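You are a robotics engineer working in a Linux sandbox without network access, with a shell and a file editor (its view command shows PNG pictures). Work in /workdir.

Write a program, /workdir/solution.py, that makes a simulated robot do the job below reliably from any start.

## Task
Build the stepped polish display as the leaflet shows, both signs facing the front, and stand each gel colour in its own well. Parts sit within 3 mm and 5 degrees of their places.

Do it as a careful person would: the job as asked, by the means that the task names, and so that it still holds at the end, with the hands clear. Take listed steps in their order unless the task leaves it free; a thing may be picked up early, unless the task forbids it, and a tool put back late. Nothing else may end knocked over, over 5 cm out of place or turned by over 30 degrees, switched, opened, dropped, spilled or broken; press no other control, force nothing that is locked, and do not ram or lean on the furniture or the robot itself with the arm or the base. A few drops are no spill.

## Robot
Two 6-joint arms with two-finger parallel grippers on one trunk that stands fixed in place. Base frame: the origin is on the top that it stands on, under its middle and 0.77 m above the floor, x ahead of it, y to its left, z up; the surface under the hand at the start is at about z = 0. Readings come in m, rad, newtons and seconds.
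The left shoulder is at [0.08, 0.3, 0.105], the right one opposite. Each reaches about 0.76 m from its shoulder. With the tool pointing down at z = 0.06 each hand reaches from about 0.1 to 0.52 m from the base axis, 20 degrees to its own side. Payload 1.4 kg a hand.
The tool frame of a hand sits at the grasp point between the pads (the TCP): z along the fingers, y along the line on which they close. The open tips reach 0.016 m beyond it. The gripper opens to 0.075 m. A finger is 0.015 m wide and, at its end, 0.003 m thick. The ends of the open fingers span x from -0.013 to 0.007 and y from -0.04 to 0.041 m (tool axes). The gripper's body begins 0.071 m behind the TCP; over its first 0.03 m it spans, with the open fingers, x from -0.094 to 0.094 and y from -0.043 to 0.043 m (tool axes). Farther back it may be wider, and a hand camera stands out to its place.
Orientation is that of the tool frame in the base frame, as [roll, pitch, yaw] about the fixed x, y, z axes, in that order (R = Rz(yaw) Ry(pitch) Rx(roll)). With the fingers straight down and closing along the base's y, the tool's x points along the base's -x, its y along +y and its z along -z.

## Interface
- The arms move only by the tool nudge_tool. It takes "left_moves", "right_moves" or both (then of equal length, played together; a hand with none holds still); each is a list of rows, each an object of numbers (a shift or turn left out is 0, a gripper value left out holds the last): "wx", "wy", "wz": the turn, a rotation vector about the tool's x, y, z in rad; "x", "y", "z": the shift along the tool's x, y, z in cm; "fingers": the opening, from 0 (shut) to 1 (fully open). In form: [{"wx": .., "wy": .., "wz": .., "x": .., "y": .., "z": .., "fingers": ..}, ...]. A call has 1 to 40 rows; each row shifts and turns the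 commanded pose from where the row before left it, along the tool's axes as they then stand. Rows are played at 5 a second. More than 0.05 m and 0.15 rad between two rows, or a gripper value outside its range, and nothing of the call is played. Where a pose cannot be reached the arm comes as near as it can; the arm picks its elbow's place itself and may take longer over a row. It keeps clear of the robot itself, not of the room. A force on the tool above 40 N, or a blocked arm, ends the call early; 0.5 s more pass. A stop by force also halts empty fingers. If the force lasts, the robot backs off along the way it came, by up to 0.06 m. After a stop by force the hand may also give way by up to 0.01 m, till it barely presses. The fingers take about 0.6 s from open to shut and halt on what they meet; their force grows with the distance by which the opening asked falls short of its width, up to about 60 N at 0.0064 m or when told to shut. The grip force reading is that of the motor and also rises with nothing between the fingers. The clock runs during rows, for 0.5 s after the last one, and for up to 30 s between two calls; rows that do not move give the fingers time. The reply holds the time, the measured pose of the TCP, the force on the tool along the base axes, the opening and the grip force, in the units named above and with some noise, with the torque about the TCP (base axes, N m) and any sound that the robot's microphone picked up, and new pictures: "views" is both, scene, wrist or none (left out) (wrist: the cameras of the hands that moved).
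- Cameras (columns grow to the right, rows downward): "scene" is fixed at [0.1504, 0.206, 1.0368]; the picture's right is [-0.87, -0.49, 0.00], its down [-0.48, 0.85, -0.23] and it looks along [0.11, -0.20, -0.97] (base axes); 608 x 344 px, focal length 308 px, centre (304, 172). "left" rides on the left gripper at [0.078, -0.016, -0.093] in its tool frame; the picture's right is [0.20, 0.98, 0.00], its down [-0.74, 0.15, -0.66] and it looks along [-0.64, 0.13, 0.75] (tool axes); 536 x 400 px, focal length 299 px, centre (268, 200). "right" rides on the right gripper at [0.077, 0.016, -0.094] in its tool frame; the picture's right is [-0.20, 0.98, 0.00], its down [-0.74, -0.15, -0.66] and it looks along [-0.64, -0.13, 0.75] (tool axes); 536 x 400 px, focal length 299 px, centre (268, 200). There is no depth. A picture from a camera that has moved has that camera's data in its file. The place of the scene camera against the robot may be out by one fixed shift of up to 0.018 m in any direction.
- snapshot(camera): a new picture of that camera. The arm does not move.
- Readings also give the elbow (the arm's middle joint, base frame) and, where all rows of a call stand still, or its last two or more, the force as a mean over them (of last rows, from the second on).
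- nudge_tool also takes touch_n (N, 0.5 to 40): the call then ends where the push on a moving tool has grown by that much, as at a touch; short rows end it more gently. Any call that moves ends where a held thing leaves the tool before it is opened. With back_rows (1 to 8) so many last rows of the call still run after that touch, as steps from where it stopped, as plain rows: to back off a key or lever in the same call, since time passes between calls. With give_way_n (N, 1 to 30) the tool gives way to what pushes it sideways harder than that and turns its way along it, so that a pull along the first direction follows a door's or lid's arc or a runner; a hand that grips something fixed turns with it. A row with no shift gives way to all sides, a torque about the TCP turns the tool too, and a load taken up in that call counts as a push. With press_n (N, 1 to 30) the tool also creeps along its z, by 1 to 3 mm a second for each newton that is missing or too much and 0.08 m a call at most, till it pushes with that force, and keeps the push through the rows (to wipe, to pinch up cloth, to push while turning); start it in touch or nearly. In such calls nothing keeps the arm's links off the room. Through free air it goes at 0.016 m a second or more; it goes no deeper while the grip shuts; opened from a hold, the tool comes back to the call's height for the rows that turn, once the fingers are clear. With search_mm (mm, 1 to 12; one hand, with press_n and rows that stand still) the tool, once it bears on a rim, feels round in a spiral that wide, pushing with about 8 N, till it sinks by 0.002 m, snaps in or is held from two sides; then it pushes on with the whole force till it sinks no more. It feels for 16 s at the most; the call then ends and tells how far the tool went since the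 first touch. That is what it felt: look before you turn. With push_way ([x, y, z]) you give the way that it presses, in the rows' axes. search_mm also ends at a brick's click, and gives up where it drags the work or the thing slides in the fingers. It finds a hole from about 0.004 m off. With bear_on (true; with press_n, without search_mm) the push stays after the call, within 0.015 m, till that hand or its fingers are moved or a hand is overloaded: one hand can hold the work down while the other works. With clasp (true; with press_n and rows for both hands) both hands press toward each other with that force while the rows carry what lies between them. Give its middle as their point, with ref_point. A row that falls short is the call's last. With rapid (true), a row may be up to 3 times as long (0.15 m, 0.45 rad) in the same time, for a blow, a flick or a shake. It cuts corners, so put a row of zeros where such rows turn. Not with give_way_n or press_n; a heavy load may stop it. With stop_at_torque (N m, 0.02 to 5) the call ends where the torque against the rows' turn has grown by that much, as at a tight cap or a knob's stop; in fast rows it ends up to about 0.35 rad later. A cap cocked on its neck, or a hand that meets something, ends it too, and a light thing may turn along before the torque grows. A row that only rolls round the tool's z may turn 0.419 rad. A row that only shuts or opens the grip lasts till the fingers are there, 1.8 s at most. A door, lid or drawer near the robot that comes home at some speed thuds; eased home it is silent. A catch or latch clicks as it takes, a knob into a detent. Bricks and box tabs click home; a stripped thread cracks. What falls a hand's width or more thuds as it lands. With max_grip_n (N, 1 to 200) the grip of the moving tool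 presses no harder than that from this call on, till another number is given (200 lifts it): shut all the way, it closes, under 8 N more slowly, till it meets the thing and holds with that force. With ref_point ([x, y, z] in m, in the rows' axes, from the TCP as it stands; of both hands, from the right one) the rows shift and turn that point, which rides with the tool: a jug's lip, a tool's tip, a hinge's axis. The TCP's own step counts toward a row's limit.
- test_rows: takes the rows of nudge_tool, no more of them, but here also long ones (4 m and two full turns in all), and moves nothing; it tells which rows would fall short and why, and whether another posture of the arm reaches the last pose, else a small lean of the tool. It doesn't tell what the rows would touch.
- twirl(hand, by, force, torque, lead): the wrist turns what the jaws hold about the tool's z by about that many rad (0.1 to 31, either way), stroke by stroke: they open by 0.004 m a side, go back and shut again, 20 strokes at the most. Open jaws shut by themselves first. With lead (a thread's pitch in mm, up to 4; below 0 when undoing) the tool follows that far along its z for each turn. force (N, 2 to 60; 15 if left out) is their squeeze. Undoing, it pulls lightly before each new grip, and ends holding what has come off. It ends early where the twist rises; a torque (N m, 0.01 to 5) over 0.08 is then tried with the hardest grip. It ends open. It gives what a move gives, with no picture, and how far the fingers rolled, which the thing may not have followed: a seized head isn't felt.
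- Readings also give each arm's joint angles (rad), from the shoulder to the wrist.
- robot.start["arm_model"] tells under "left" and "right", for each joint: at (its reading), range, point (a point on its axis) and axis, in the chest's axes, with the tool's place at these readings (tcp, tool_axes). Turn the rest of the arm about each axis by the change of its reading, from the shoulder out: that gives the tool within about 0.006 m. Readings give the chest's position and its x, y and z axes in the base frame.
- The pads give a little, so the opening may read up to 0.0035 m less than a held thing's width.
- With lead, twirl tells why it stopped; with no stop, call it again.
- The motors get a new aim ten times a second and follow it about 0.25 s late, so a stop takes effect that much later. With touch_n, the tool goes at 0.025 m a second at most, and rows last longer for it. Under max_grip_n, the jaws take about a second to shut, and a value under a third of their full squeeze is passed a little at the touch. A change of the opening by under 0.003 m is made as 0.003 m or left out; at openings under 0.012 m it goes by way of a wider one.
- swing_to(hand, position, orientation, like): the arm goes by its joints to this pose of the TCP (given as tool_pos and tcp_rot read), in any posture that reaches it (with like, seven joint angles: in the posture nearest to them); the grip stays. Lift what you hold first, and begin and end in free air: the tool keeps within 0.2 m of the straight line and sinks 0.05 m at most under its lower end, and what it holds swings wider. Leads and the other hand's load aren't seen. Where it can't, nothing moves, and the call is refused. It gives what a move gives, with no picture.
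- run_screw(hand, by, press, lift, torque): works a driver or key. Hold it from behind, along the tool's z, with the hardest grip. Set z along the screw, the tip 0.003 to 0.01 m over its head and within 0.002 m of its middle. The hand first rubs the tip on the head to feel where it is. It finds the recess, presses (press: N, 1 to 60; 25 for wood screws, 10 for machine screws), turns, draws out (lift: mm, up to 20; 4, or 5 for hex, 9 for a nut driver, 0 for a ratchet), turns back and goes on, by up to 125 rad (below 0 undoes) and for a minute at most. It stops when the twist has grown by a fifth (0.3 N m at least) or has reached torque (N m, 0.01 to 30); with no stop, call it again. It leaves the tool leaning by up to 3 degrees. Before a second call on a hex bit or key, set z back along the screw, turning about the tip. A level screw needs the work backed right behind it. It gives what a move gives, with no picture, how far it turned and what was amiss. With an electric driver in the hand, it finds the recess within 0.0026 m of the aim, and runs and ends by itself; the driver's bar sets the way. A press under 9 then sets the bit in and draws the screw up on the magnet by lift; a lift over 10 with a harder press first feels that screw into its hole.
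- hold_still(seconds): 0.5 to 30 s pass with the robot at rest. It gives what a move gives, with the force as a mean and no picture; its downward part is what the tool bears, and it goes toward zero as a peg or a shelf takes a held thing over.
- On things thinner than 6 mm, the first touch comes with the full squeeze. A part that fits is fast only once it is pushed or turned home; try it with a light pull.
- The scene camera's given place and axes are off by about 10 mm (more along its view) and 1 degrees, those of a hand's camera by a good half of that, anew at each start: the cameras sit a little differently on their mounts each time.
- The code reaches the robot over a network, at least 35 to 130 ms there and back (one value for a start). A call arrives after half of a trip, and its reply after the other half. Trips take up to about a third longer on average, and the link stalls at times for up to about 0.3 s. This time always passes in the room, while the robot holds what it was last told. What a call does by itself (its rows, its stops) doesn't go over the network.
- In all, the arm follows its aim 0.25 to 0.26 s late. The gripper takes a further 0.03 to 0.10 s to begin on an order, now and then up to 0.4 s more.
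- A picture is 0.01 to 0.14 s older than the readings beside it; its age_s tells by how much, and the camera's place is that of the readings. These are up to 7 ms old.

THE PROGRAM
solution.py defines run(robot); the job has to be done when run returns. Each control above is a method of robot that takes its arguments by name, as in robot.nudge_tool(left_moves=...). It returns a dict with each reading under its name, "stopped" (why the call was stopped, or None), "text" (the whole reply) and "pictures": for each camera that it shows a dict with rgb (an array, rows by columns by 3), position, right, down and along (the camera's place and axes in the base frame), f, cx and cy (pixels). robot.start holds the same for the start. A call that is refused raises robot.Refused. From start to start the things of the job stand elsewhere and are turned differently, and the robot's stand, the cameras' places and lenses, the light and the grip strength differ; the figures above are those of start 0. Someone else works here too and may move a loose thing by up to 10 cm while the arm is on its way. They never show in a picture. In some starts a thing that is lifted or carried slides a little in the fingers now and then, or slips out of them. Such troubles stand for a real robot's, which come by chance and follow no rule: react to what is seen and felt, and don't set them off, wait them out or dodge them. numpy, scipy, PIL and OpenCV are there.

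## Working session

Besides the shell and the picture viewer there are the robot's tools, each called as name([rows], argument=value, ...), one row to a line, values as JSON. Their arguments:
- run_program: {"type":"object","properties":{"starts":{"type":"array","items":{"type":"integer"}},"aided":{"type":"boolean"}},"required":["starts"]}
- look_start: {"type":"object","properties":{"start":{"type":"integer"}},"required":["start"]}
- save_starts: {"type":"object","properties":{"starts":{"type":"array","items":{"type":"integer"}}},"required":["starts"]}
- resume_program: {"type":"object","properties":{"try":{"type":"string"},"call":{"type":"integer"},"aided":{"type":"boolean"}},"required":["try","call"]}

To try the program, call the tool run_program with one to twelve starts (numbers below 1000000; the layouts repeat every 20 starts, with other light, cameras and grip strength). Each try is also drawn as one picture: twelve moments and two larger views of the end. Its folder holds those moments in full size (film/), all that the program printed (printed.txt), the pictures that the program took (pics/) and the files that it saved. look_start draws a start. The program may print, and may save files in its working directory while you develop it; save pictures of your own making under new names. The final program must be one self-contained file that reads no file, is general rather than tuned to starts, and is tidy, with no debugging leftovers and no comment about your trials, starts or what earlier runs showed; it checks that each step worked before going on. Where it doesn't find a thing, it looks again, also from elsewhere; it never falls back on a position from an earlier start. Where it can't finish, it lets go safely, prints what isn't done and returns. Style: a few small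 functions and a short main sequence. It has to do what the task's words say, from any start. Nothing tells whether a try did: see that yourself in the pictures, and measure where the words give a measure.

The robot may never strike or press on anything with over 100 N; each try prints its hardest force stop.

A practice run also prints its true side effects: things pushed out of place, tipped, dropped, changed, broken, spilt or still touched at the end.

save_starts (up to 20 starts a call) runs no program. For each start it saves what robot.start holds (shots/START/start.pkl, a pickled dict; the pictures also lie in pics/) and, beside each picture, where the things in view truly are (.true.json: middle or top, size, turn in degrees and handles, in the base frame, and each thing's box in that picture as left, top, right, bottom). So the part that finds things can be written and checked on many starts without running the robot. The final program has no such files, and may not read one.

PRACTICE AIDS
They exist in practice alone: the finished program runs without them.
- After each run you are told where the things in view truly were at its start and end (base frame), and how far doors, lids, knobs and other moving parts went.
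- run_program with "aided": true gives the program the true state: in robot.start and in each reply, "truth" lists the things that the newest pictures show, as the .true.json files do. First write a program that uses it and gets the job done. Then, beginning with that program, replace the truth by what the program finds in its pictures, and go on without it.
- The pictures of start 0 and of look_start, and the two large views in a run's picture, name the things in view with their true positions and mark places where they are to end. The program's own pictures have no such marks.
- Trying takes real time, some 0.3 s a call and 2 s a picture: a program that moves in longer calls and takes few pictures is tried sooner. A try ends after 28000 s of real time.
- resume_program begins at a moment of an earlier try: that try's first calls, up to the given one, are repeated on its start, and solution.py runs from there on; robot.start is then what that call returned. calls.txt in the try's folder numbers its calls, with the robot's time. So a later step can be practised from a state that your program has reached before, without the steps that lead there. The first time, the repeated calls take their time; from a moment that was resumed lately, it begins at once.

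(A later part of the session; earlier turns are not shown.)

```bash
cd /workdir && cat src/d_arm.py src/e_calib.py src/f_way.py
```

```text
# ---------------------------------------------------------------- moving

def tool_reading(reply, name):
    rotation = Rotation.from_euler("xyz", reply[name + "_tcp_rot"]).as_matrix()
    return pose(1000 * np.array(reply[name + "_tool_pos"]), rotation)


def frame(position, axes):
    return pose(1000 * np.array(position), Rotation.from_matrix(np.transpose(axes)).as_matrix())


def camera_reading(picture):
    return frame(picture["position"], [picture["right"], picture["down"], picture["along"]])


class Arm(Body):
    """An arm; as a body it is the true pose of its tool, as far as that is known."""

    def __init__(self, robot, name):
        super().__init__(np.eye(4))
        self.robot, self.name, self.side = robot, name, 1 if name == "left" else -1
        start, joints = robot.start, [0, 1, 3, 4, 5, 6]
        model, chest = start["arm_model"][name], np.array([0, 0, .105])
        self.rest, self.limits = np.array(model["at"])[joints], np.array(model["range"])[joints]
        self.pivots, self.axes = 1000 * (np.array(model["point"])[joints] + chest), np.array(model["axis"])[joints]
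        self.rest_pose = frame(model["tcp"] + chest, model["tool_axes"])
        self.command = tool_reading(start, name)
        self.mount = inv(self.command) @ camera_reading(start["pictures"][name])
        self.camera = Body(self.mount, parent=self)
        self.fingers = [Body(np.eye(4), shape=shape, parent=self) for shape in FINGERS]
        self.gripper = self.fingers + [Body(np.eye(4), shape=WRIST, parent=self),
                                       Body(np.eye(4), shape=CAMERA, parent=self.camera)]
        self.middle = self.solve(tool(340, 300 * self.side, 70))[0]
        self.angles, self.lead, self.expected = self.rest, np.zeros(6), self.local
        self.load = self.grasped = None
        self.adopt(np.zeros(18))
        self.read(start)

    def adopt(self, errors):
        """Take on errors of the joints, the stand and the flange, given in their usual spreads."""
        self.errors, self.bias = errors, errors[:6] * [.8, .4, .5, 2.2, 1.7, 2.8] * DEG
        self.flange = moved(np.eye(4), errors[6:12] * spread((.6, .6, 1.5), (.25, .15, .1)))
        tip = rot((errors[12:15] * [.35, .4, .05] - [0, .45, 0]) * DEG)
        drift = self.forward(self.middle)[0][:3, 3] - tip @ self.forward(self.middle + self.bias)[0][:3, 3]
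        self.stand = pose(drift + errors[15:] * [1.6, 1.4, 1], tip)

    def truly(self, angles):
        return self.stand @ self.forward(angles + self.bias)[0] @ self.flange

    def motors(self, T):
        """The motor angles that bring the tool truly to T, and how far they keep from their limits."""
        angles, solved = self.solve(inv(self.stand) @ T @ inv(self.flange))
        angles = angles - self.bias
        return angles, (np.c_[angles, -angles] - self.limits * [1, -1]).min() if solved else -1

    def forward(self, angles):
        T, pivots, axes = np.eye(4), [], []
        for pivot, axis, angle in zip(self.pivots, self.axes, angles - self.rest):
            pivots.append(apply(T, pivot))
            axes.append(T[:3, :3] @ axis)
            turn = rot(axis * angle)
            T = T @ pose(pivot - turn @ pivot, turn)
        T = T @ self.rest_pose
        return T, np.c_[np.cross(axes, T[:3, 3] - pivots) / 200, axes].T, pivots

    def bearing(self, T):
        x, y = T[:2, 3] - self.pivots[0, :2]
        return np.arctan2(y, x) / DEG

    def solve(self, T):
        """The joint angles for a tool pose, and whether there are any."""
        angles = self.rest + [self.bearing(T) * DEG * self.axes[0, 2], 0, 0, 0, 0, 0]
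        angles[5] += heading(inv(self.forward(angles)[0]) @ T) * DEG * self.axes[5] @ self.rest_pose[:3, 2]
        for _ in range(40):
            now, jacobian, _ = self.forward(angles)
            miss = (offset(now, T).reshape(2, 3) @ now[:3, :3].T / [[200], [1]]).ravel()
            if abs(miss).max() < 1e-5:
                return angles, True
            step = np.linalg.solve(jacobian.T @ jacobian + 1e-4 * np.eye(6), jacobian.T @ miss)
            angles = angles + step * min(1, .4 / abs(step).max())
        return angles, False

    def locate(self, reading):
        """Take a new reading, keeping the correction that the last pictures gave."""
        correction = self.local @ inv(self.expected)
        self.reading, self.angles = reading, self.solve(reading)[0]
        self.expected = self.truly(self.angles)
        self.local = correction @ self.expected

    def read(self, reply):
        self.locate(tool_reading(reply, self.name))
        self.width = 1000 * reply[self.name + "_width"]
        self.force = np.array(reply[self.name + "_contact_force"])
        for body, side in zip(self.fingers, (-1, 1)):
            body.local = at(y=side * self.width / 2)

    def aim(self, T):
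        """The command that should bring the tool truly to T."""
        return self.forward(self.motors(self.expected @ inv(self.local) @ T)[0] + self.lead)[0]

    def learn(self, gain=.6):
        """Lead the joints by more of what they trail their command."""
        lag = self.solve(self.command)[0] - self.angles
        self.lead = np.clip(self.lead + gain * (lag - self.lead), -.09, .09)

    def rows(self, commands):
        twists = [offset(a, b) for a, b in zip([self.command] + commands, commands)]
        return [dict(zip(("x", "y", "z", "wx", "wy", "wz"), map(float, t / [10, 10, 10, 1, 1, 1]))) for t in twists]

    def play(self, commands, opening=None):
        for first in range(0, len(commands), 40):
            rows = self.rows(commands[first:first + 40])
            if opening is not None:
                rows[0]["fingers"] = min(opening / 75, 1)
            reply = self.robot.nudge_tool(**{self.name + "_moves": rows})
            self.read(reply)
            self.command = commands[first:first + 40][-1]
            trouble = reply["stopped"] or reply.get(self.name + " hand out of reach, approached as far as the arm can")
            if trouble:
                LOG('TROUBLE', self.name, trouble[:200], P(self.reading), P(self.command))
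                self.resume()
                raise Failed(f"the {self.name} arm did not get there: {trouble}")

    def resume(self):
        """Make the place where the arm stopped its commanded pose."""
        self.command, self.lead = self.reading, np.zeros(6)
        with contextlib.suppress(self.robot.Refused):
            self.read(self.robot.swing_to(hand=self.name, position=(self.reading[:3, 3] / 1000).tolist(),
                                          orientation=Rotation.from_matrix(self.reading[:3, :3]).as_euler("xyz").tolist()))

    def line(self, start, end, pace):
        """Evenly spaced commands along a straight line, pace mm apart at most."""
        twist = offset(start, end)
        count = int(max(norm(twist[:3]) / pace, norm(twist[3:]) / min(.12, pace / 150))) + 1
        return [moved(start, twist * k / count) for k in range(1, count + 1)]

    def arc(self, *stops):
        """Tool poses that turn all joints evenly from one set of angles to the next, easing in and out."""
        path = []
        for a, b in zip(stops, stops[1:]):
            for count in itertools.count(max(2, int(abs(b - a).max() / .2))):
                shares = np.linspace(0, 1, count + 1)
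                angles = a + np.outer(shares - .1 * np.sin(2 * np.pi * shares), b - a)
                poses = [self.forward(q)[0] for q in angles]
                twists = np.array([offset(p, q) for p, q in zip(poses, poses[1:])])
                if norm(twists[:, :3], axis=1).max() < 40 and norm(twists[:, 3:], axis=1).max() < .145:
                    break
            path += poses[1:]
        return path

    def way(self, goals):
        return self.arc(self.solve(self.command)[0], *[self.motors(goal)[0] for goal in goals])

    def can_reach(self, goals):
        """Whether the robot itself finds these poses in reach, one after the other."""
        commands = self.way(goals[:1])[2::3] + [self.forward(self.motors(goal)[0])[0] for goal in goals]
        text = self.robot.test_rows(**{self.name + "_moves": self.rows(commands)})["text"]
        LOG('TEST', text[:300], P(commands[-1])) if text != 'every row is in reach' else 0
        return "every row is in reach" in text.lower()

    def cloud(self, opening):
        """Points all over the hand, in the tool's axes."""
        return np.vstack([FINGERS[0].cloud - [0, opening / 2, 0], FINGERS[1].cloud + [0, opening / 2, 0],
                          WRIST.cloud, apply(self.camera.local, CAMERA.cloud)])

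    def travel(self, *goals, opening=None):
        """Swing through free air by way of these poses."""
        self.local, self.lead, path = self.expected, np.zeros(6), self.way(goals)
        self.play(path + path[-1:], opening)

    def slide(self, goal, pace=10, opening=None):
        self.play(self.line(self.command, self.aim(goal), pace), opening)

    def settle(self, goal, tolerance=.5, tries=4, pace=6):
        """Work against the joints' friction until the tool is at the goal."""
        for _ in range(tries):
            miss = offset(goal, self.local).reshape(2, 3) @ goal[:3, :3].T * [[1, 1, .4], [80, 80, 80]]
            if norm(miss) < tolerance:
                break
            self.slide(goal, pace)
            self.learn()

    def relax(self):
        """Stop pressing on whatever the hand touches."""
        self.lead = np.zeros(6)
        self.play(self.line(self.command, self.reading, 5))

    def grip(self, opening):
        self.play([self.command] * 3, opening)

    def recall(self, picture, blockers=()):
        """Take the pose that the arm had for this picture."""
        self.locate(camera_reading(picture) @ inv(self.mount))
        return Shot(picture, self.camera, self.gripper[:3] + list(blockers))

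    def still(self, picture):
        """A shot that stays where it was taken when the arm moves on."""
        return self.recall(picture).fix_to(Body(self.pose, self.doubt))

    def picture(self):
        """A picture taken at rest."""
        for _ in range(3):
            picture, before = self.robot.snapshot(camera=self.name)["pictures"][self.name], self.reading
            self.locate(camera_reading(picture) @ inv(self.mount))
            if norm(offset(before, self.reading)[:3]) < .4:
                break
        return picture

    def shot(self, blockers=()):
        return self.recall(self.picture(), blockers)


# ---------------------------------------------------------------- getting to know the arms

def calibrate_camera(arm, pictures):
    """Find where the camera sits on the hand, from the open fingers that all its pictures share."""
    mean = dict(pictures[0], rgb=np.mean([picture["rgb"] for picture in pictures], axis=0))
    shot = Shot(mean, arm.camera, [])
    snap([shot], arm.camera, arm.fingers, grid(*[span(21, 1.5)] * 3), 2)
    arm.camera.doubt = spread(5, .35)
    fit([shot], arm.fingers, (6, 4, 3, 2, 2))
    arm.camera.doubt = np.zeros(6)
    if min(body.support for body in arm.fingers) < .5:
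        raise Failed(f"the {arm.name} camera does not show its fingers")


def calibrate_joints(sightings):
    """Fit the arms' errors to sightings (arm, angles, base seen from the tool); gives the base's pose."""
    arms = list(dict.fromkeys(arm for arm, _, _ in sightings))

    def soften(misses):
        return (misses / (1 + (misses ** 2).mean(-1, keepdims=True) / 6) ** .4).ravel()

    def cost(x):
        own, bases = x.reshape(len(arms), 21), {}
        for arm, values in zip(arms, own):
            arm.adopt(values[3:])
            bases[arm] = at(*values[:2], 0, values[2])
        misses = [offset(bases[arm], arm.truly(angles) @ seen) for arm, angles, seen in sightings]
        return np.r_[soften(misses / spread(.7, .17)), soften(2 * (own[0, :3] - own[-1, :3]) * [1, 1, 3]),
                     own[:, 3:].ravel()]

    guess = typical([arm.truly(angles) @ seen for arm, angles, seen in sightings])
    x = np.ravel([np.r_[guess[:2, 3], heading(guess), arm.errors] for arm in arms])
    x = least_squares(cost, x, max_nfev=25).x
    cost(x)
    return at(*x[-21:-19], 0, x[-19])


def calibrate(views):
    """Find the base in these views (arm, picture) and the arms' errors with it; None unless the views agree."""
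    sightings, base = {}, None
    for anywhere in (True, False, False):
        for k, (arm, picture) in enumerate(views):
            if k not in sightings:
                shot = arm.recall(picture)
                for thing in find_base(shot)[:1] if anywhere or base is None else [Body(base, spread(15, 3), BASE)]:
                    if hone([shot], thing, 15, () if anywhere else (.6, -.6)) > .92 and thing.seen > 300:
                        sightings[k] = arm, arm.angles, inv(arm.pose) @ thing.pose
        if sightings:
            base = calibrate_joints(list(sightings.values()))
    misses = [norm(offset(base, arm.truly(angles) @ seen)[:3]) for arm, angles, seen in sightings.values()]
    seen_by = [arm for arm, _, _ in sightings.values()]
    LOG('calibration', np.array(misses))
    return base if min(seen_by.count(arm) for arm, _ in views) > 2 and max(misses) < 6 else None


def find_base(shot, doubt=spread(25, 5)):
    places = grid(np.arange(130, 460, 6), span(160, 6), [0])
    return search([shot], BASE, places, turned(range(-180, 180, 4)), doubt, 5, 6)


# ---------------------------------------------------------------- finding a way

class Cell:
    """The arms and all that is known of the things on the table."""

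    def __init__(self, robot):
        self.left, self.right = self.arms = Arm(robot, "left"), Arm(robot, "right")
        self.base, self.lane, self.loose, self.built, self.vacated = None, None, [], {}, []

    @property
    def things(self):
        return [thing for thing in [self.base, *self.built.values(), *self.loose] if thing]

    @property
    def display(self):
        return [self.base, *self.built.values()]

    def other(self, arm):
        return self.right if arm is self.left else self.left

    def without(self, *bodies):
        return [thing for thing in self.things if thing not in bodies]

    def lacks(self, kind):
        return kind.count - sum(thing.shape is kind.shape for thing in self.things)

    def shot(self, arm):
        return arm.shot(self.things + self.other(arm).gripper)


def clearances(cloud, poses, things):
    """How near these points of a hand come to the table, the robot and the things at each pose, up to 20 mm."""
    things = things + [Body(at(80, y), shape=SHOULDER) for y in (-300, 300)]
    placed = [(inv(thing.pose), thing.shape, apply(thing.pose, thing.shape.corners)) for thing in things]
    boxes = np.array([(corners.min(0) - 20, corners.max(0) + 20) for _, _, corners in placed])
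    for T in poses:
        points = apply(T, cloud)
        near = ((boxes[:, 0] < points.max(0)) & (boxes[:, 1] > points.min(0))).all(1)
        yield min([20, points[:, 2].min()] + [shape.distance(apply(back, points))
                                              for back, shape, _ in itertools.compress(placed, near)])


def rate(arm, poses, opening, obstacles, least=2):
    """How awkward these poses are for the arm: infinite if out of reach or too near to something."""
    slack = min(arm.motors(T)[1] for T in poses)
    room = min(clearances(arm.cloud(opening), poses, obstacles)) if slack > .02 + .01 * least else least
    return -min(slack / .2, 1) - 2 * min(room / 10, 1) if room > least else np.inf


def choose(cell, options):
    """The plan of the cheapest option (cost, arm, poses, plan) that the robot finds in reach; the other arm parks."""
    for cost, arm, poses, plan in sorted(options, key=lambda option: option[0])[:12]:
        if cost < np.inf:
            if not cell.other(arm).load:
                park(cell, cell.other(arm))
            if arm.can_reach(poses):
                LOG('chose', arm.name, cost, P(poses[-1]))
                return plan


def raised(arm, T, rise, back):
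    """The pose higher and nearer to the arm's foot, leaning as much more as its reach needs."""
    T = pose(up(rise)[:3, 3] + back * (arm.pivots[0] - T[:3, 3]) * [1, 1, 0]) @ T
    for lean in (0, 10, 20, 30):
        leaning = T @ pitched(-lean)
        if arm.motors(leaning)[1] > .04:
            break
    return leaning


def route(arm, start, goal, cloud, obstacles):
    """The stops of the shortest of several ways that keeps these points clear, and by how much it falls short."""
    ends, best, way = (start, goal), -np.inf, None
    rooms = list(clearances(cloud, ends, obstacles))
    detours = [(0, 0), (30, 0), (60, 0), (100, 0), (30, .25), (70, .25), (120, .25), (150, 0), (60, .45), (150, .4)]
    for pair in sorted(itertools.product(detours, repeat=2), key=lambda pair: np.sum(np.multiply(pair, [1, 300]))):
        stops = [raised(arm, T, *detour) for T, detour in zip(ends, pair) if detour[0]] + [goal]
        angles, slacks = zip(*[arm.motors(T) for T in [start] + stops])
        if min(slacks[1:]) <= 0:
            continue
        poses = [arm.truly(q) for a, b in zip(angles, angles[1:])
                 for q in np.linspace(a, b, int(50 * abs(b - a).max()) + 2)]
        margin = np.inf
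        for T, room in zip(poses, clearances(cloud, poses, obstacles)):
            wanted = min(15, *[r - 1 + .15 * norm((T - end)[:3, 3]) for r, end in zip(rooms, ends)])
            margin = min(margin, room - wanted if room > min(3, min(rooms) - 1) else -np.inf)
            if margin <= best:
                break
        if margin > best:
            best, way = margin, stops
        if best >= 0:
            break
    return way, -best


def go(cell, arm, goal, opening=None):
    """Swing to the goal with the hand and its load kept clear, if need be by way of where the hand waits."""
    cloud = arm.cloud(max(arm.width, opening or 0))
    if arm.load:
        cloud = np.vstack([cloud] + [apply(inv(arm.pose) @ up(-sag) @ arm.load.pose, arm.load.shape.cloud)
                                     for sag in (0, 10)])
    obstacles = cell.without(arm.load) + cell.other(arm).gripper
    way, short = route(arm, arm.expected, goal, cloud, obstacles)
    LOG('go', arm.name, P(arm.expected), P(goal), short) if short > 0 else 0
    if short > 3.5:
        halt = waiting_place(cell, arm)
        ways, shorts = zip(*[route(arm, *leg, cloud, obstacles) for leg in ((arm.expected, halt), (halt, goal))])
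        LOG('   via', shorts)
        if max(shorts) < short:
            way, short = ways[0] + ways[1], max(shorts)
    if short > 7:
        raise Failed(f"no free way for the {arm.name} hand")
    arm.travel(*way, opening=opening)


def mirrored(arm, x, y, z, yaw, lean):
    """A pose of the left hand, or its mirror image for the right one."""
    return tool(x, arm.side * y, z, -arm.side * yaw, lean)


def waiting_place(cell, arm):
    """Over the arm's own side, and well out of the other's way once it is known what stands there."""
    wide = (cell.loose or cell.built) and not arm.load
    return mirrored(arm, 220, 370, 205, 0, 22) if wide else mirrored(arm, 230, 300, 200, 10, 22)


def park(cell, arm, place=None):
    """Have the hand wait at this place, or else on its own side."""
    place = waiting_place(cell, arm) if place is None else place
    if norm(offset(arm.pose, place) / spread(25, 8)) > 1:
        go(cell, arm, place, None if arm.load else 75)


def view_from(cell, views, opening):
    """A shot from the handiest of these poses, by either free hand."""
    obstacles = cell.things + [body for arm in cell.arms if arm.load for body in arm.gripper]
    plan = choose(cell, [(rate(arm, [T], opening, obstacles) + .01 * k, arm, [T], (arm, T))
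                         for k, T in enumerate(views) for arm in cell.arms if not arm.load])
    if not plan:
        raise Failed("no hand can look there")
    go(cell, *plan, opening)
    return cell.shot(plan[0])
```

```bash
cd /workdir && cat src/g_find.py
```

```text
# ---------------------------------------------------------------- the kinds of parts, and finding them

@dataclasses.dataclass
class Feel:
    """One step of feeling a part into its seat."""
    end: int  # 1 for the end that is far from the camera, -1 for the near one
    rim: float  # height over the seat at which that end may catch
    start: tuple  # where it begins, along and across the part; SAME is where the last step left the far end
    search: tuple = None  # how widely it pecks, along and across; without this it slides along


@dataclasses.dataclass
class Kind:
    shape: Shape
    count: int
    floor: float  # height of its foot while it is loose
    yaws: np.ndarray  # turns to search for
    turns: tuple  # turns that leave it as it was
    grasps: list  # poses of the hand on it, each with a cost
    width: float  # of the closed hand
    opening: float
    half: float  # from its middle to the ends that are felt in
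    feels: list
    loose: np.ndarray  # doubt of its pose while loose
    snug: np.ndarray  # and once seated
    play: tuple = (2, 2, 2)  # and of its slide along and down the jaws and its pivot in them, where pictures tell
    slope: float = 7  # how much higher the near end is held
    shy: float = 0  # how far it keeps to the front on its way down
    spare: float = 0  # how much wider the hand opens to fetch it
    trust: float = .6  # the share of its edges that a picture must show

    @property
    def depth(self):
        return self.feels[0].rim


@dataclasses.dataclass
class Fall:
    """How a part may lie once it has fallen, and how it is taken from there."""
    test: object  # of its colour
    ways: np.ndarray  # its poses, but for a shift
    heights: tuple
    kind: Kind = None


def pinched(kind, width, grasps):
    """The kind as it is taken while it lies on its side."""
    return dataclasses.replace(kind, grasps=grasps, width=width, opening=width + 12.5, spare=0, play=(2, 2, 2))


def fallen_sign(kind, test, height, end):
    """A sign that lies flat is pinched across its height, near one end."""
    grasps = [(up(height / 2) @ rolled(face) @ at(yaw=yaw) @ tool(end, 0, 12.5, turn, lean), .05 * lean + .01 * turn)
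              for face, yaw, turn, lean in itertools.product((90, -90), (0, 180), (0, 180), (6, 18))]
    ways = [pitched(slope) @ rolled(roll) @ up(-height / 2) for slope in span(14, 7) for roll in (72, 90, 108)]
    return Fall(test, turned(range(0, 360, 6), ways), (2, 8, 14, 20, 28), pinched(kind, height - .5, grasps))


SAME = np.nan
LYING, FALLEN = spread((8, 8, 0), (0, 0, 2.5)), spread((8, 8, 6), (8, 5, 2.5))
ASKEW = spread(2.5, 2.5)
PANELS = Kind(PANEL, 2, floor=4, yaws=np.arange(0, 360, 5.), turns=(0,),
              grasps=[(tool(0, y, z, 90, lean), .8 * k) for k, (y, z, lean) in enumerate(
                  [(-13, 38, 30), (-11, 48, 30), (22, 58, 45), (35, 76, 45), (45, 68, 55)])],
              width=5.5, opening=22, half=80, slope=8,
              feels=[Feel(1, 10, (-3, 0), (.3, 1)), Feel(-1, 10, (3.5, SAME), (0, 1))],
              loose=spread((8, 8, .3), (.1, 3, 2.5)), snug=spread(.25, (.1, 2, .15)))
SHELVES = Kind(SHELF, 3, floor=12, yaws=np.arange(0, 180, 4.), turns=(0, 180),
               grasps=[(tool(x, 0, 19, 0, lean), .02 * abs(x) + .01 * lean)
                       for x in (-21, 0, 21, 42, 63) for lean in (0, 12, 24)],
               width=41.5, opening=54, half=95, shy=8,
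               feels=[Feel(1, 16, (0, 0), (1, 1)), Feel(-1, 16, (SAME, SAME), (1, 1))],
               loose=LYING, snug=spread((.8, .3, .2), (.3, .1, .15)))
HEADERS = Kind(HEADER, 1, floor=4, yaws=np.arange(0, 180, 3.), turns=(0,),
               grasps=[(tool(0, 0, 46, yaw, lean), .08 * lean) for yaw in (0, 180) for lean in (35, 39, 43)],
               width=3.5, opening=20, spare=6, half=95, play=(.24, 2, 2), slope=5.5,
               feels=[Feel(1, 30, (0, 4), (1.5, 0)), Feel(-1, 30, (SAME, 4), (1.2, 0)),
                      Feel(1, 20, (0, 0), (0, 1.3)), Feel(-1, 20, (0, SAME), (0, 1.3)),
                      Feel(1, 10, (0, SAME)), Feel(-1, 10, (SAME, SAME))],
               loose=spread((8, 8, .3), (3, .1, 2.5)), snug=spread((.7, .3, .2), (1.5, .1, .15)))
PRICES = Kind(PRICE, 1, floor=4, yaws=np.arange(0, 180, 6.), turns=(0,),
              grasps=[(tool(0, 0, 32, yaw, lean), .01 * lean) for yaw in (0, 180) for lean in (0, 12, 24)],
              width=3.5, opening=14, spare=12, half=40, play=(1, 0, 0), slope=6, shy=7.5, trust=.45,
              feels=[Feel(1, 10, (-4, 0), (.3, 1)), Feel(-1, 10, (3.5, SAME), (0, 1))],
              loose=spread((8, 8, .3), (3, .1, 2.5)), snug=spread(.3, (1, .3, .4)))
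BOTTLES = Kind(BOTTLE, 12, floor=4, yaws=np.zeros(1), turns=range(0, 360, 15),
               grasps=[(tool(0, 0, 60, 0, lean), .1 * abs(lean - 30)) for lean in (0, 28, 35, 41)],
               width=16.5, opening=34, half=14, slope=0, shy=4, trust=.5,
               feels=[Feel(1, 12, (0, 0), (1, 1))],
               loose=spread((6, 6, .5), 0), snug=spread(.6, (.5, .5, 0)))
KINDS = PANELS, SHELVES, BOTTLES, HEADERS, PRICES
FALLS = {
    SHELF: Fall(is_rosy, turned(range(0, 180, 6), map(pitched, span(27, 9))) @ up(-16), range(16, 126, 12)),
    PANEL: Fall(is_white, turned(range(0, 360, 6), map(pitched, (-100, -90, -78, -65, 0, 65, 78, 90, 100))),
                (3, 11, 19, 31), pinched(PANELS, 21.5, [  # across its post
                    (pitched(-90 * face) @ tool(z * face, 69, 12, yaw, lean), .05 * lean)
                    for face, z, yaw, lean in itertools.product((1, -1), (100, 82), (0, 180), (6, 18))])),
    HEADER: fallen_sign(HEADERS, is_plum, 50, 60),
    PRICE: fallen_sign(PRICES, is_black, 36, 30),
    BOTTLE: Fall(is_tinted, np.r_[turned([0]), turned(range(0, 360, 12), map(pitched, (75, 90, 105)))] @ up(-20),
                 (14, 21, 29, 36), pinched(BOTTLES, 16.5, [(tool(-7, 0, 62, 0, 65), 0), (tool(-7, 0, 62, 180, -55), 0)]))}
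SIDE_VIEWS = ((260, 170, 230, 26, -105), (260, 210, 230, 26, -70), (260, 370, 230, 26, -105),
              (200, 450, 230, 26, 105), (270, 330, 230, 26, 80), (230, 300, 215, 18, 0))
MIDDLE_VIEWS = ((195, 125, 215, 20, 0), (190, 130, 215, 26, 100), (190, 200, 215, 32, 115), (150, 200, 215, 32, 25))


def showing(shot, thing, spots):
    """The pixels of those spots of the thing that nothing else hides."""
    points = apply(thing.pose, spots)
    return shot.index(points[shot.in_view(points, skip=thing)])


def contrast(shot, sign, heights):
    """Whether the side of a sign that the shot shows is printed at these heights (positive) or bare (negative)."""
    side = np.sign(apply(inv(sign.pose), shot.camera.pose[:3, 3])[1])
    face = shot.image[showing(shot, sign, grid(span(30, 1.5), [2 * side], np.arange(*heights, 1.5)))]
    if len(face) <= 150:
        return 0
    dark, bright = np.percentile(face[:, 1], (20, 92)) + 10
    return np.log(bright / dark / 2.4)


def lettering(shots, sign):
    """Positive where the pictures show lettering on the sign's front or none on its back, else negative."""
    eyes = [apply(inv(sign.pose), shot.camera.pose[:3, 3]) for shot in shots]
    return -sum(contrast(shot, sign, (18, 32)) * eye[1] / norm(eye) for shot, eye in zip(shots, eyes))


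def face_about(shots, thing):
    """If this is a sign, turn its pose round until its lettering is on its front and in its upper half."""
    if thing.shape is PRICE and tilt(thing.pose) > 15:
        if sum(contrast(shot, thing, (2, 14)) - contrast(shot, thing, (23, 35)) for shot in shots) > 0:
            thing.local = thing.local @ up(36) @ pitched(180)
    if isinstance(thing.shape, Sign) and lettering(shots, thing) < 0:
        thing.local = thing.local @ at(yaw=180)


def colour_misses(shots, bottle, names):
    """How unlike each of the named colours the bottle looks."""
    spots = grid((-3, 3), (-3, 3), (20, 28, 50, 58, 66))
    pixels = np.vstack([shot.image[showing(shot, bottle, spots)] for shot in shots])
    seen = np.median(pixels, 0) if len(pixels) else np.full(3, 128)
    return [norm(hue_ratios(name, seen)) ** 2 for name in names]


def overlaps(cell, thing, gap):
    """Whether the middle of this thing is within the gap of a known one."""
    middle = apply(thing.pose, [thing.shape.cloud.mean(0)])
    return any(other.shape.distance(apply(inv(other.pose), middle)) < gap for other in cell.things)


def sunk(cell, thing):
    """How deep the thing seems to be in the base or the table."""
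    return -min(0, *clearances(thing.shape.cloud, [thing.pose], [cell.base]))


def identify(cell, shots, side):
    """Add the loose things that these shots show on one side of the table."""
    known, hands = cell.things, [shot.blockers for shot in shots]
    for kind in KINDS:
        wanted, step = cell.lacks(kind), 4 if kind is BOTTLES else 6
        places = grid(np.arange(130, 520, step), side * np.arange(60, 660, step), [kind.floor])
        for thing in search(shots, kind.shape, places, turned(kind.yaws), kind.loose, 3, wanted and wanted + 5):
            if wanted and .27 < thing.merit < .55 and not overlaps(cell, thing, 15):
                reconsider(shots, thing)
            if wanted and thing.merit > .42 and not overlaps(cell, thing, 15) and sunk(cell, thing) < 3:
                cell.loose.append(thing)
                wanted -= 1
        for shot, hand in zip(shots, hands):
            shot.blockers = hand + cell.things
    new = cell.without(*known)
    for thing in new:
        face_about(shots, thing)
    bottles = [thing for thing in new if thing.shape is BOTTLE]
    names = [name for name in COLOURS if all(thing.colour != name for thing in known)]
    misses = np.reshape([colour_misses(shots, bottle, names) for bottle in bottles], (len(bottles), len(names)))
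    for i, j in zip(*linear_sum_assignment(misses)):
        bottles[i].colour = names[j]
    LOG('hues', _hues(misses, names)) if bottles else 0
    LOG('found', *['\n   %s %s %.2f' % (NAME(t), P(t.pose), t.merit) for t in new], shots=shots[:3], things=new)


def viewpoints(cell, arm, views, shift=0):
    """Bring the hand in turn to those of these views (x, y, z, lean, roll) that it can safely take up."""
    for x, y, z, lean, roll in views:
        place = at(x - abs(shift) / 2, arm.side * (y + shift), z)
        view = tool(*place[:3, 3], arm.bearing(place), lean) @ at(yaw=arm.side * roll)
        if not arm.load and rate(arm, [view], 75, cell.things) < -2:
            park(cell, cell.other(arm))
            go(cell, arm, view, 75)
            yield view


def find_fallen(cell, kind, colour=None):
    """Look everywhere for a part that has come down aslant: first away from the known things, then on them too."""
    fall, wanted = FALLS[kind.shape], 1 if colour else cell.lacks(kind)
    test, views = functools.partial(fall.test, colour) if colour else fall.test, MIDDLE_VIEWS + SIDE_VIEWS[2:]
    shots = [arm.still(arm.picture()) for arm in cell.arms for _ in viewpoints(cell, arm, views)]
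    places = grid(np.arange(50, 460, 9), span(500, 9), fall.heights)
    for shot in shots:
        shot.blockers += cell.without(cell.base)
    for depth in (900, 170):
        for shot in shots:
            shot.free = shot.clear_to(depth)
        hits, shown = np.sum([shot.gather(shot.coloured(test), places[:, None]) for shot in shots], 0)
        for part in search(shots, kind.shape, places[hits > .6 * shown], fall.ways, FALLEN, 5, 8):
            if part.merit > .3:
                reconsider(shots, part)
            if part.merit > .3 and part.support > .78 and not overlaps(cell, part, -1):
                face_about(shots, part)
                part.local, part.colour = up(sunk(cell, part)) @ part.local, colour
                cell.loose.append(part)
                wanted -= 1
            LOG('fallen', depth, len(shots), P(part.pose), part.merit, part.support, part.seen, shots=shots[:3], things=[part])
            if not wanted:
                return


def take_stock(cell):
    """Note afresh where the loose parts are, looking again from other places while any is missing."""
    arms = [arm for arm in cell.arms[::-1] if not arm.load]
    cell.loose = [part for part in cell.loose if part.parent or all(part.pose[1, 3] * arm.side < 0 for arm in arms)]
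    for shift in (0, -45, 45):
        for arm in arms:
            identify(cell, [arm.still(arm.picture()) for _ in viewpoints(cell, arm, SIDE_VIEWS, shift)], arm.side)
        cell.loose = [part for part in cell.loose if part.shape is not SHELF or part.parent or part.support > .7]
        for kind in filter(cell.lacks, (SHELVES, PANELS)):
            find_fallen(cell, kind)
        if not any(cell.lacks(kind) for kind in KINDS):
            return
    if cell.lacks(SHELVES) or cell.lacks(PANELS):
        raise Missing("a shelf or a side panel was not found in a pose to take it from")


def find(cell, kind, colour):
    """The loose parts of this kind, or those of them that lie astray."""
    def known():
        return [part for part in cell.loose if part.shape is kind.shape and part.colour == colour]

    if not known():
        take_stock(cell)
    if not known():
        find_fallen(cell, kind, colour)
    if not known():
        raise Missing("a part was not found anywhere")
    return [part for part in known() if part.doubt is not kind.loose] or known()


def read_sign(cell, kind, sign):
    """Look at a sign's face, to learn where its ends are and which side is lettered."""
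    views = [sign.pose @ at(yaw=side + turn) @ tool(0, -back, z, 90, lean)
             for turn in (0, -30, 30) for side in (0, 180) for back, z, lean in ((35, 100, 25), (90, 65, 35))]
    shot = view_from(cell, views, 75)
    sign.doubt = np.maximum(sign.doubt, kind.loose)
    hone([shot], sign, 24)
    LOG('read', P(sign.pose), sign.support, sign.seen, lettering([shot], sign), shots=[shot], things=[sign])
    if sign.support < kind.trust or abs(lettering([shot], sign)) < .15:
        raise Failed("the sign cannot be read where it was")
    face_about([shot], sign)
    sign.doubt = spread((kind.play[0], 2, .3), (1.5, .1, 1))
```

```bash
cd /workdir && cat src/h_hand.py
```

```text
# ---------------------------------------------------------------- taking and placing

def reach_for(cell, arm, thing, grasp, opening, trust=.6):
    """Bring the open hand down to the grasp, looking twice on the way; if it lands on the thing, try beside."""
    planned = thing.pose
    go(cell, arm, hovering(planned, 50) @ grasp, opening)
    for reach, rise in ((15, 26), (5, 20)):
        shot = cell.shot(arm)
        hone([shot], thing, reach)
        LOG('reach', P(thing.pose), thing.support, thing.seen, shots=[shot], things=[thing])
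        if thing.support < trust or norm(offset(planned, thing.pose)[:3]) > 22:
            raise Failed("it is not where it was")
        arm.settle(hovering(thing.pose, rise) @ grasp, 0, 1)
    for aside in (0, 1.5, -1.5, 3, -3):
        goal, over, clear = (hovering(thing.pose, rise) @ grasp @ at(y=aside) for rise in (0, 15, 20))
        arm.settle(over, .8, 2)
        LOG('  over', offset(goal, arm.pose) / spread(1, 1))
        arm.slide(goal, 4)
        LOG('  down', offset(goal, arm.pose) / spread(1, 1))
        if arm.pose[2, 3] < goal[2, 3] + 5:
            return
        arm.slide(clear, 4)
    raise Failed("the fingers did not get round it")


def take(arm, thing, grasp, width, opening, play=(2, 2, 2)):
    """Close the hand; the thing then rides in the jaws, where it can only slide and pivot between the pads."""
    arm.grip(0)
    slip = offset(thing.pose @ grasp, arm.pose)
    LOG('take', arm.width, slip / spread(1, 1))
    if abs(arm.width - width) > 3.2:
        arm.grip(opening)
        raise Failed("the fingers missed it")
    upright = pitched(np.arctan2(arm.pose[2, 0], arm.pose[2, 2]) / DEG)
    doubt = spread((play[0], .12, play[1]), (.15, play[2], .15))
    jaws = Body(moved(np.eye(4), -slip * [1, 0, 1, 0, 1, 0]) @ upright, doubt, parent=arm)
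    thing.local, thing.doubt, thing.parent, thing.home = inv(grasp @ upright), np.zeros(6), jaws, None
    arm.load, arm.grasped = thing, (arm.pose, arm.width, opening)


def see_load(cell, arm):
    """Fit the held part, which may have slid and pivoted between the pads, until it rests; gives the last shot."""
    part, jaws = arm.load, arm.load.parent
    pivots = [np.r_[0, 0, 0, 0, angle * DEG, 0] for angle in sorted(span(16 * (jaws.doubt[4] > 0), 4), key=abs)]
    shifts = grid(span(6 * jaws.doubt[0], 1.5), [0], np.arange(-27, 7, 1.5) if jaws.doubt[2] else [0])
    for _ in range(3):
        shot, was = cell.shot(arm), jaws.local
        best_fit([shot], [part], jaws, pivots, shifts, bonus=.13)
        LOG('held', part.support, part.seen, offset(was, jaws.local) / spread(1, 1), shots=[shot], things=[part])
        if norm(offset(was, jaws.local)[:3]) < 3:
            break
    return shot


def watch_load(cell, arm):
    """Learn from the other hand's view of it where the ends of a held sign are against the display."""
    other, part = cell.other(arm), arm.load
    park(cell, other, pose(cell.base.pose[:3, 3]) @ mirrored(other, -60, 110, 190, 15, 40))
    shot, seen = cell.shot(other), part.double(cell.base, spread((3, 0, 3), (0, 2, 0)))
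    snap([shot], other, cell.display, grid(*[span(9, 1.5)] * 3), 2)
    fit([shot], cell.display)
    if best_fit([shot], [seen] + cell.display, seen, [np.zeros(6)], grid(span(9, 1), [0], span(9, 1))) > .7:
        LOG('watch', offset(part.pose, seen.pose) / spread(1, 1), [round(t.support, 2) for t in cell.display + [seen]], shots=[shot], things=cell.display + [seen])
        arm.local = holding(arm, seen.pose)


def let_go(arm, opening, doubt):
    """Open the hand; a side panel stays pressed down meanwhile, so that it does not tip in its slot."""
    if arm.load.shape is not PANEL:
        arm.relax()
    arm.load.attach(None, doubt)
    arm.load = None
    arm.grip(opening)


def holding(arm, T):
    """The tool pose that brings the held thing to T."""
    return T @ inv(arm.load.pose) @ arm.pose


def displaced(seat, tip, far, near):
    """The pose that leaves a part's ends, at plus and minus tip, this far from their places."""
    return seat @ pose(np.add(far, near) / 2, rot(np.cross(tip, np.subtract(far, near)) / (2 * tip @ tip)))


def astray(part, seat, point):
    """How far this point of the part is from its place, in the seat's axes."""
    return apply(inv(seat) @ part.pose, point) - point


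def sight(cell, arm, afresh=False):
    """Learn from the pictures where the held part is against the display."""
    shot, part, base = see_load(cell, arm), arm.load, cell.base
    was = base.local
    if afresh:
        align(shot, base, cell.display)
    fit([shot], cell.display + [part], (6, 4, 3, 2, 2))
    LOG('align', [round(t.support, 2) for t in cell.display + [part]], shots=[shot], things=cell.display + [part])
    if support(cell.display) < .5:
        raise Failed("the display is not where it was")
    if part.shape is HEADER:
        watch_load(cell, arm)
    if not afresh:  # what has changed since is play in the arm
        arm.local, base.local = was @ inv(base.local) @ arm.local, was


def feel_in(cell, arm, kind, seat, tip, feel, spots):
    """Press one end of the held part on the rim at spot after spot until it sinks, looking in between."""
    def command(spot, height):
        far, near = np.r_[spot, height], np.r_[spot, height + kind.slope]
        if feel.end < 0:
            far, near = np.r_[astray(arm.load, seat(), tip)[:2], feel.rim - 6], far
            far = far + tip * (tip @ (near - far)) / (tip @ tip)
        return arm.aim(holding(arm, displaced(seat(), tip, far, near)))

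    bias = np.zeros(2)
    for k, spot in enumerate(spots):
        lifted, pressed = command(spot + bias, feel.rim + 2.5), command(spot + bias, feel.rim - 4)
        if feel.search:
            arm.play(arm.line(arm.command, lifted, 4) + [lifted] + arm.line(lifted, pressed, 2.3))
        else:
            arm.play(arm.line(arm.command, pressed, 1) + [pressed])
        miss = astray(arm.load, seat(), feel.end * tip) - np.r_[spot, feel.rim]
        LOG('    peck', feel.end, feel.rim, miss + np.r_[spot, 0], spot, arm.force)
        if feel.search and norm(miss[:2]) > 9:
            return False
        if not -1.3 < miss[2] < 3:
            return miss[2] < 0
        bias = np.clip(bias - .5 * miss[:2], -2, 2)
        if feel.search and k % 2 == 0:
            sight(cell, arm)
            LOG('      seen', astray(arm.load, seat(), feel.end * tip) - [0, 0, feel.rim])
    return False


def push_home(arm, seat, tip):
    """Press the held part down where it stands, harder and with more of a wiggle until it is home."""
    ends = np.array([astray(arm.load, seat, end) for end in (tip, -tip)]) * [1, 1, 0]
    for extra, wiggle, gap in ((2, 0, 1.2), (4, 0, 1.8), (6, 1.5, 2.5), (8, 2.5, 5)):
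        goal = arm.aim(holding(arm, displaced(seat, tip, *ends - [0, 0, extra])))
        round_it = [pose(point) @ goal for point in circle(0, wiggle, 0, 8) if wiggle]
        arm.play(arm.line(arm.command, goal, 3) + round_it + [goal])
        LOG('  push', astray(arm.load, seat, tip), astray(arm.load, seat, -tip), arm.force)
        if max(astray(arm.load, seat, end)[2] for end in (tip, -tip)) < gap:
            return True
    return False


def sound(arm, seat, tip, spot, slope):
    """Learn how low a part hangs in the hand, by standing its far end on a surface at this spot."""
    def over(height):
        return holding(arm, up(height) @ displaced(seat, tip, spot, spot + [0, 0, slope]))

    arm.settle(over(14), .8, 2)
    arm.slide(over(-8), 2.5)
    LOG('  sound', astray(arm.load, seat, tip) - spot, arm.force)
    arm.load.local = arm.load.local @ up(spot[2] - astray(arm.load, seat, tip)[2])
    arm.slide(over(7), 2.5)


def line_up(cell, arm, kind, seat, tip, start):
    """Bring the held part just over its seat, by sight."""
    front = -(inv(seat()) @ cell.base.pose)[:3, 1] * kind.shy
    for height, shyness, afresh in ((7, .3, True), (3, .05, False)):
        sight(cell, arm, afresh)
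        LOG('   is', offset(seat(), arm.load.pose) / spread(1, 1))
        if afresh and not arm.load.parent.doubt[2]:
            sound(arm, seat(), tip, np.r_[start, kind.depth] + front, kind.slope)
        hover = np.r_[start, kind.depth + height] + shyness * front
        arm.settle(holding(arm, displaced(seat(), tip, hover, hover + [0, 0, kind.slope])), .6, 2)


def insert(cell, arm, kind, seat, scatter):
    """Line the held part up, feel its far end in, then its near end, and push it home."""
    facing = (inv(arm.load.pose) @ arm.pose)[:3, 0] * [-1, -1, 0]
    facing = facing / norm(facing)
    tip, axes, turns = kind.half * facing, np.array([facing[:2], [-facing[1], facing[0]]]), np.arange(16)
    spiral = scatter * turns[:, None] ** .5 * np.c_[np.cos(2.4 * turns), np.sin(2.4 * turns)]
    to_and_fro = np.outer(np.r_[0:13:1.4, 13:-16:-1.4, -16:16:1.4], [1, 0])
    line_up(cell, arm, kind, seat, tip, kind.feels[0].start @ axes)
    for feel in kind.feels:
        start = np.where(np.isnan(feel.start), axes @ astray(arm.load, seat(), tip)[:2], feel.start)
        spots = start + (spiral * feel.search if feel.search else to_and_fro)
        if not feel_in(cell, arm, kind, seat, tip, feel, spots @ axes):
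            return False
    return push_home(arm, seat(), tip)


def align(shot, base, mates):
    """Shift the display to where this shot shows it."""
    snap([shot], base, mates, grid(span(8, 1), span(8, 1), [0]), 2)


def approaches(arm, kind, T, grasp, rise, obstacles, least=2):
    """An option for each way round in which the hand can come down on a part at T."""
    for turn in kind.turns:
        poses = [hovering(T @ at(yaw=turn), z) @ grasp for z in (rise, rise / 2, 0)]
        twist = abs(wrap(heading(poses[0]) + 180 - arm.bearing(poses[0])))
        cramp = max(0, .14 - arm.motors(poses[0])[1])  # a joint trails its command, so it never gets to its limit
        cost = rate(arm, poses, kind.opening, obstacles, least) + (twist / 120) ** 2 + 15 * cramp
        yield cost, arm, poses, at(yaw=turn)


def suited(arm, kind, seat, obstacles):
    """The grasps with which this arm can bring a part to the seat, each with its cost."""
    for grasp, cost in kind.grasps:
        cost += min(way[0] for way in approaches(arm, kind, seat, grasp, kind.depth + 20, obstacles))
        if cost < np.inf:
            yield grasp, cost


def plan_grasp(cell, kind, parts, seat):
    """The nearest and handiest of these parts, with an arm and a grasp that also suit the seat."""
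    for arm in sorted(cell.arms, key=lambda arm: -arm.side * parts[0].pose[1, 3]):
        plan = choose(cell, [(cost + own + .02 * part.pose[0, 3], arm, poses, (arm, part, turn, grasp))
                             for grasp, cost in suited(arm, kind, seat, cell.without(*parts)) for part in parts
                             for own, _, poses, turn in approaches(arm, kind, part.pose, grasp, 50, cell.without(part))])
        if plan:
            return plan


def pick_up(cell, kind, arm, part, turn, grasp):
    opening, in_order = kind.opening + kind.spare * (part.parent is None), part.doubt is kind.loose
    part.local = part.local @ turn
    reach_for(cell, arm, part, grasp, opening, kind.trust)
    take(arm, part, grasp, kind.width, opening, kind.play)
    if in_order:
        cell.vacated.append((kind.shape, level(part.pose)))
    arm.slide(up(16) @ arm.pose, 4)
    arm.slide(up(24) @ arm.pose)
    shot = see_load(cell, arm)
    LOG('colour', part.colour, sorted(zip(np.round(colour_misses([shot], part, COLOURS), 2), COLOURS))[:3]) if part.colour else 0
    return arm


def free_spots(cell, kind, part):
    """Places where a shelf or a bottle can be put aside, the handiest first."""
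    spots = [spot for shape, spot in cell.vacated if shape is kind.shape and kind in (SHELVES, BOTTLES)]
    spots += [cell.base.pose @ at(x, -138) for x in (65, 0, -65) if kind is BOTTLES]
    spots.sort(key=lambda spot: -norm(spot[:2, 3] - [80, -300]) if kind is BOTTLES else spot[0, 3])
    return [spot for spot in spots if min(clearances(part.shape.cloud, [up(13) @ spot], cell.without(part))) > 12]


def turn_for(cell, arm, kind, T, rise):
    """The way round in which the hand can best bring its load down to T, if there is one."""
    grasp = inv(arm.load.pose) @ arm.pose
    return choose(cell, approaches(arm, kind, T, grasp, rise, cell.without(arm.load), -1))


def set_down(cell, arm, kind, spots):
    """Stand the held part on the first of these spots that is in reach."""
    part = arm.load
    for spot in spots:
        turn = turn_for(cell, arm, kind, spot, 30)
        if turn is not None:
            go(cell, arm, holding(arm, up(30) @ spot @ turn))
            see_load(cell, arm)
            arm.settle(holding(arm, up(10) @ spot @ turn), 1, 2)
            arm.slide(holding(arm, up(-1) @ spot @ turn), 3)
            let_go(arm, kind.opening, kind.loose)
            part.local = at(*part.pose[:2, 3], spot[2, 3], heading(part.pose))
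            arm.slide(up(40) @ arm.pose, 8)
            return
    raise Failed("its place is out of reach")


def meeting(cell, giver, kind, part, pinch, seat):
    """The cost, the part's pose and the other hand's grasp that are best for passing on a part pinched like this."""
    taker, obstacles, options = cell.other(giver), cell.without(part), [(np.inf, None, None)]
    grasps, axis = list(suited(taker, kind, seat, obstacles)), np.cross([0, 0, 1], pinch[:3, 2].round())
    for *place, slope in grid((150, 220, 280), span(160, 80), (110, 150, 200), range(0, 360, 20), (22, 42)):
        T = at(*place) @ pose([0, 0, 0], rot(slope * DEG * axis))
        cost = rate(giver, [T @ pinch], FALLS[kind.shape].kind.opening, obstacles) + place[2] / 500
        if cost < np.inf and min(clearances(kind.shape.cloud, [T], obstacles)) > 15:
            hand = [Body(T @ pinch @ inv(giver.pose) @ body.pose, shape=body.shape) for body in giver.gripper]
            options += [(cost + own + rate(taker, [T @ up(50) @ grasp, T @ grasp], kind.opening, obstacles + hand),
                         T, grasp) for grasp, own in grasps]
    return min(options, key=lambda option: option[0])


def plan_pinch(cell, kind, part, seat):
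    """An arm and a grasp for a part that lies flat."""
    options, flat = [], FALLS[kind.shape].kind
    for arm, (pinch, cost) in itertools.product(cell.arms, flat.grasps):
        poses = [hovering(part.pose, rise) @ pinch for rise in (50, 25, 7)]
        cost += rate(arm, poses, flat.opening, cell.without(part))
        if cost < np.inf:
            cost += meeting(cell, arm, kind, part, pinch, seat)[0]
            options.append((cost, arm, poses, (arm, part, np.eye(4), pinch)))
    return choose(cell, options)


def hold_out(cell, giver, kind, seat):
    """Bring a pinched part to where the other hand can take it; gives the grasp for that."""
    cost, T, grasp = meeting(cell, giver, kind, giver.load, inv(giver.load.pose) @ giver.pose, seat)
    LOG('meeting', cost, T if T is None else P(T))
    if cost == np.inf:
        raise Failed("the hands cannot meet")
    park(cell, cell.other(giver))
    go(cell, giver, holding(giver, T))
    see_load(cell, giver)
    giver.settle(holding(giver, T), 2, 2)
    return grasp


def pass_on(cell, giver, kind, seat):
    """Hold a pinched part up for the other hand, which takes it by its faces; gives that hand."""
    taker, part = cell.other(giver), giver.load
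    grasp = hold_out(cell, giver, kind, seat)
    if kind is PRICES and (inv(part.pose) @ giver.pose)[1, 3] > 0:  # its back does not tell which edge is the top
        read_sign(cell, kind, part)
        grasp = hold_out(cell, giver, kind, seat)
    part.doubt = ASKEW
    reach_for(cell, taker, part, grasp, kind.opening + kind.spare, kind.trust)
    take(taker, part, grasp, kind.width, kind.opening + kind.spare, kind.play)
    taker.grasped = (seat @ up(10) @ grasp, *taker.grasped[1:])
    giver.load = None
    giver.grip(giver.grasped[2])
    giver.slide(giver.pose @ up(-40), 6)
    park(cell, giver)
    see_load(cell, taker)
    return taker


def rearrange(cell, kind, part, seat):
    """Stand a part that is awkward to take somewhere else; gives a plan to take it from there."""
    for spot in free_spots(cell, kind, part):
        way = FALLS[kind.shape].kind if lies(part) else kind
        move = plan_grasp(cell, way, [part], spot)
        if move:
            set_down(cell, pick_up(cell, way, *move), kind, [spot])
            plan = plan_grasp(cell, kind, [part], seat)
            if plan:
                return plan


def fetch(cell, kind, parts, seat):
    """Pick up one of these parts for the seat; gives the arm."""
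    part = parts[0]
    if lies(part) and kind is not BOTTLES:
        kind, plan = FALLS[kind.shape].kind, plan_pinch(cell, kind, part, seat)
    else:
        if isinstance(kind.shape, Sign) and part.parent is None:
            read_sign(cell, kind, part)
        plan = not lies(part) and plan_grasp(cell, kind, parts, seat) or rearrange(cell, kind, part, seat)
    if not plan:
        raise Failed("no grasp fits")
    return pick_up(cell, kind, *plan)


def place(cell, arm, kind, seat):
    """Put the held part in its seat and let go."""
    part = arm.load
    turn = turn_for(cell, arm, kind, seat(), kind.depth + 20)
    if turn is None:
        set_down(cell, arm, kind, free_spots(cell, kind, part))
        raise Failed("it has to be taken afresh")
    above = pose(cell.base.pose[:3, :3] @ [0, -kind.shy, kind.depth + 20])
    go(cell, arm, holding(arm, above @ seat() @ turn))
    for scatter in (.42, .6, .8):
        if insert(cell, arm, kind, lambda: seat() @ turn, scatter):
            let_go(arm, kind.opening, kind.loose)
            part.local = seat()
            arm.slide(up(kind.depth + 20) @ arm.pose, 8)
            return
        arm.slide(up(kind.depth + 10 - astray(part, seat(), np.zeros(3))[2]) @ arm.pose, 4)
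        arm.slide(holding(arm, above @ seat() @ turn), 4)
    raise Failed("it did not go in")
```

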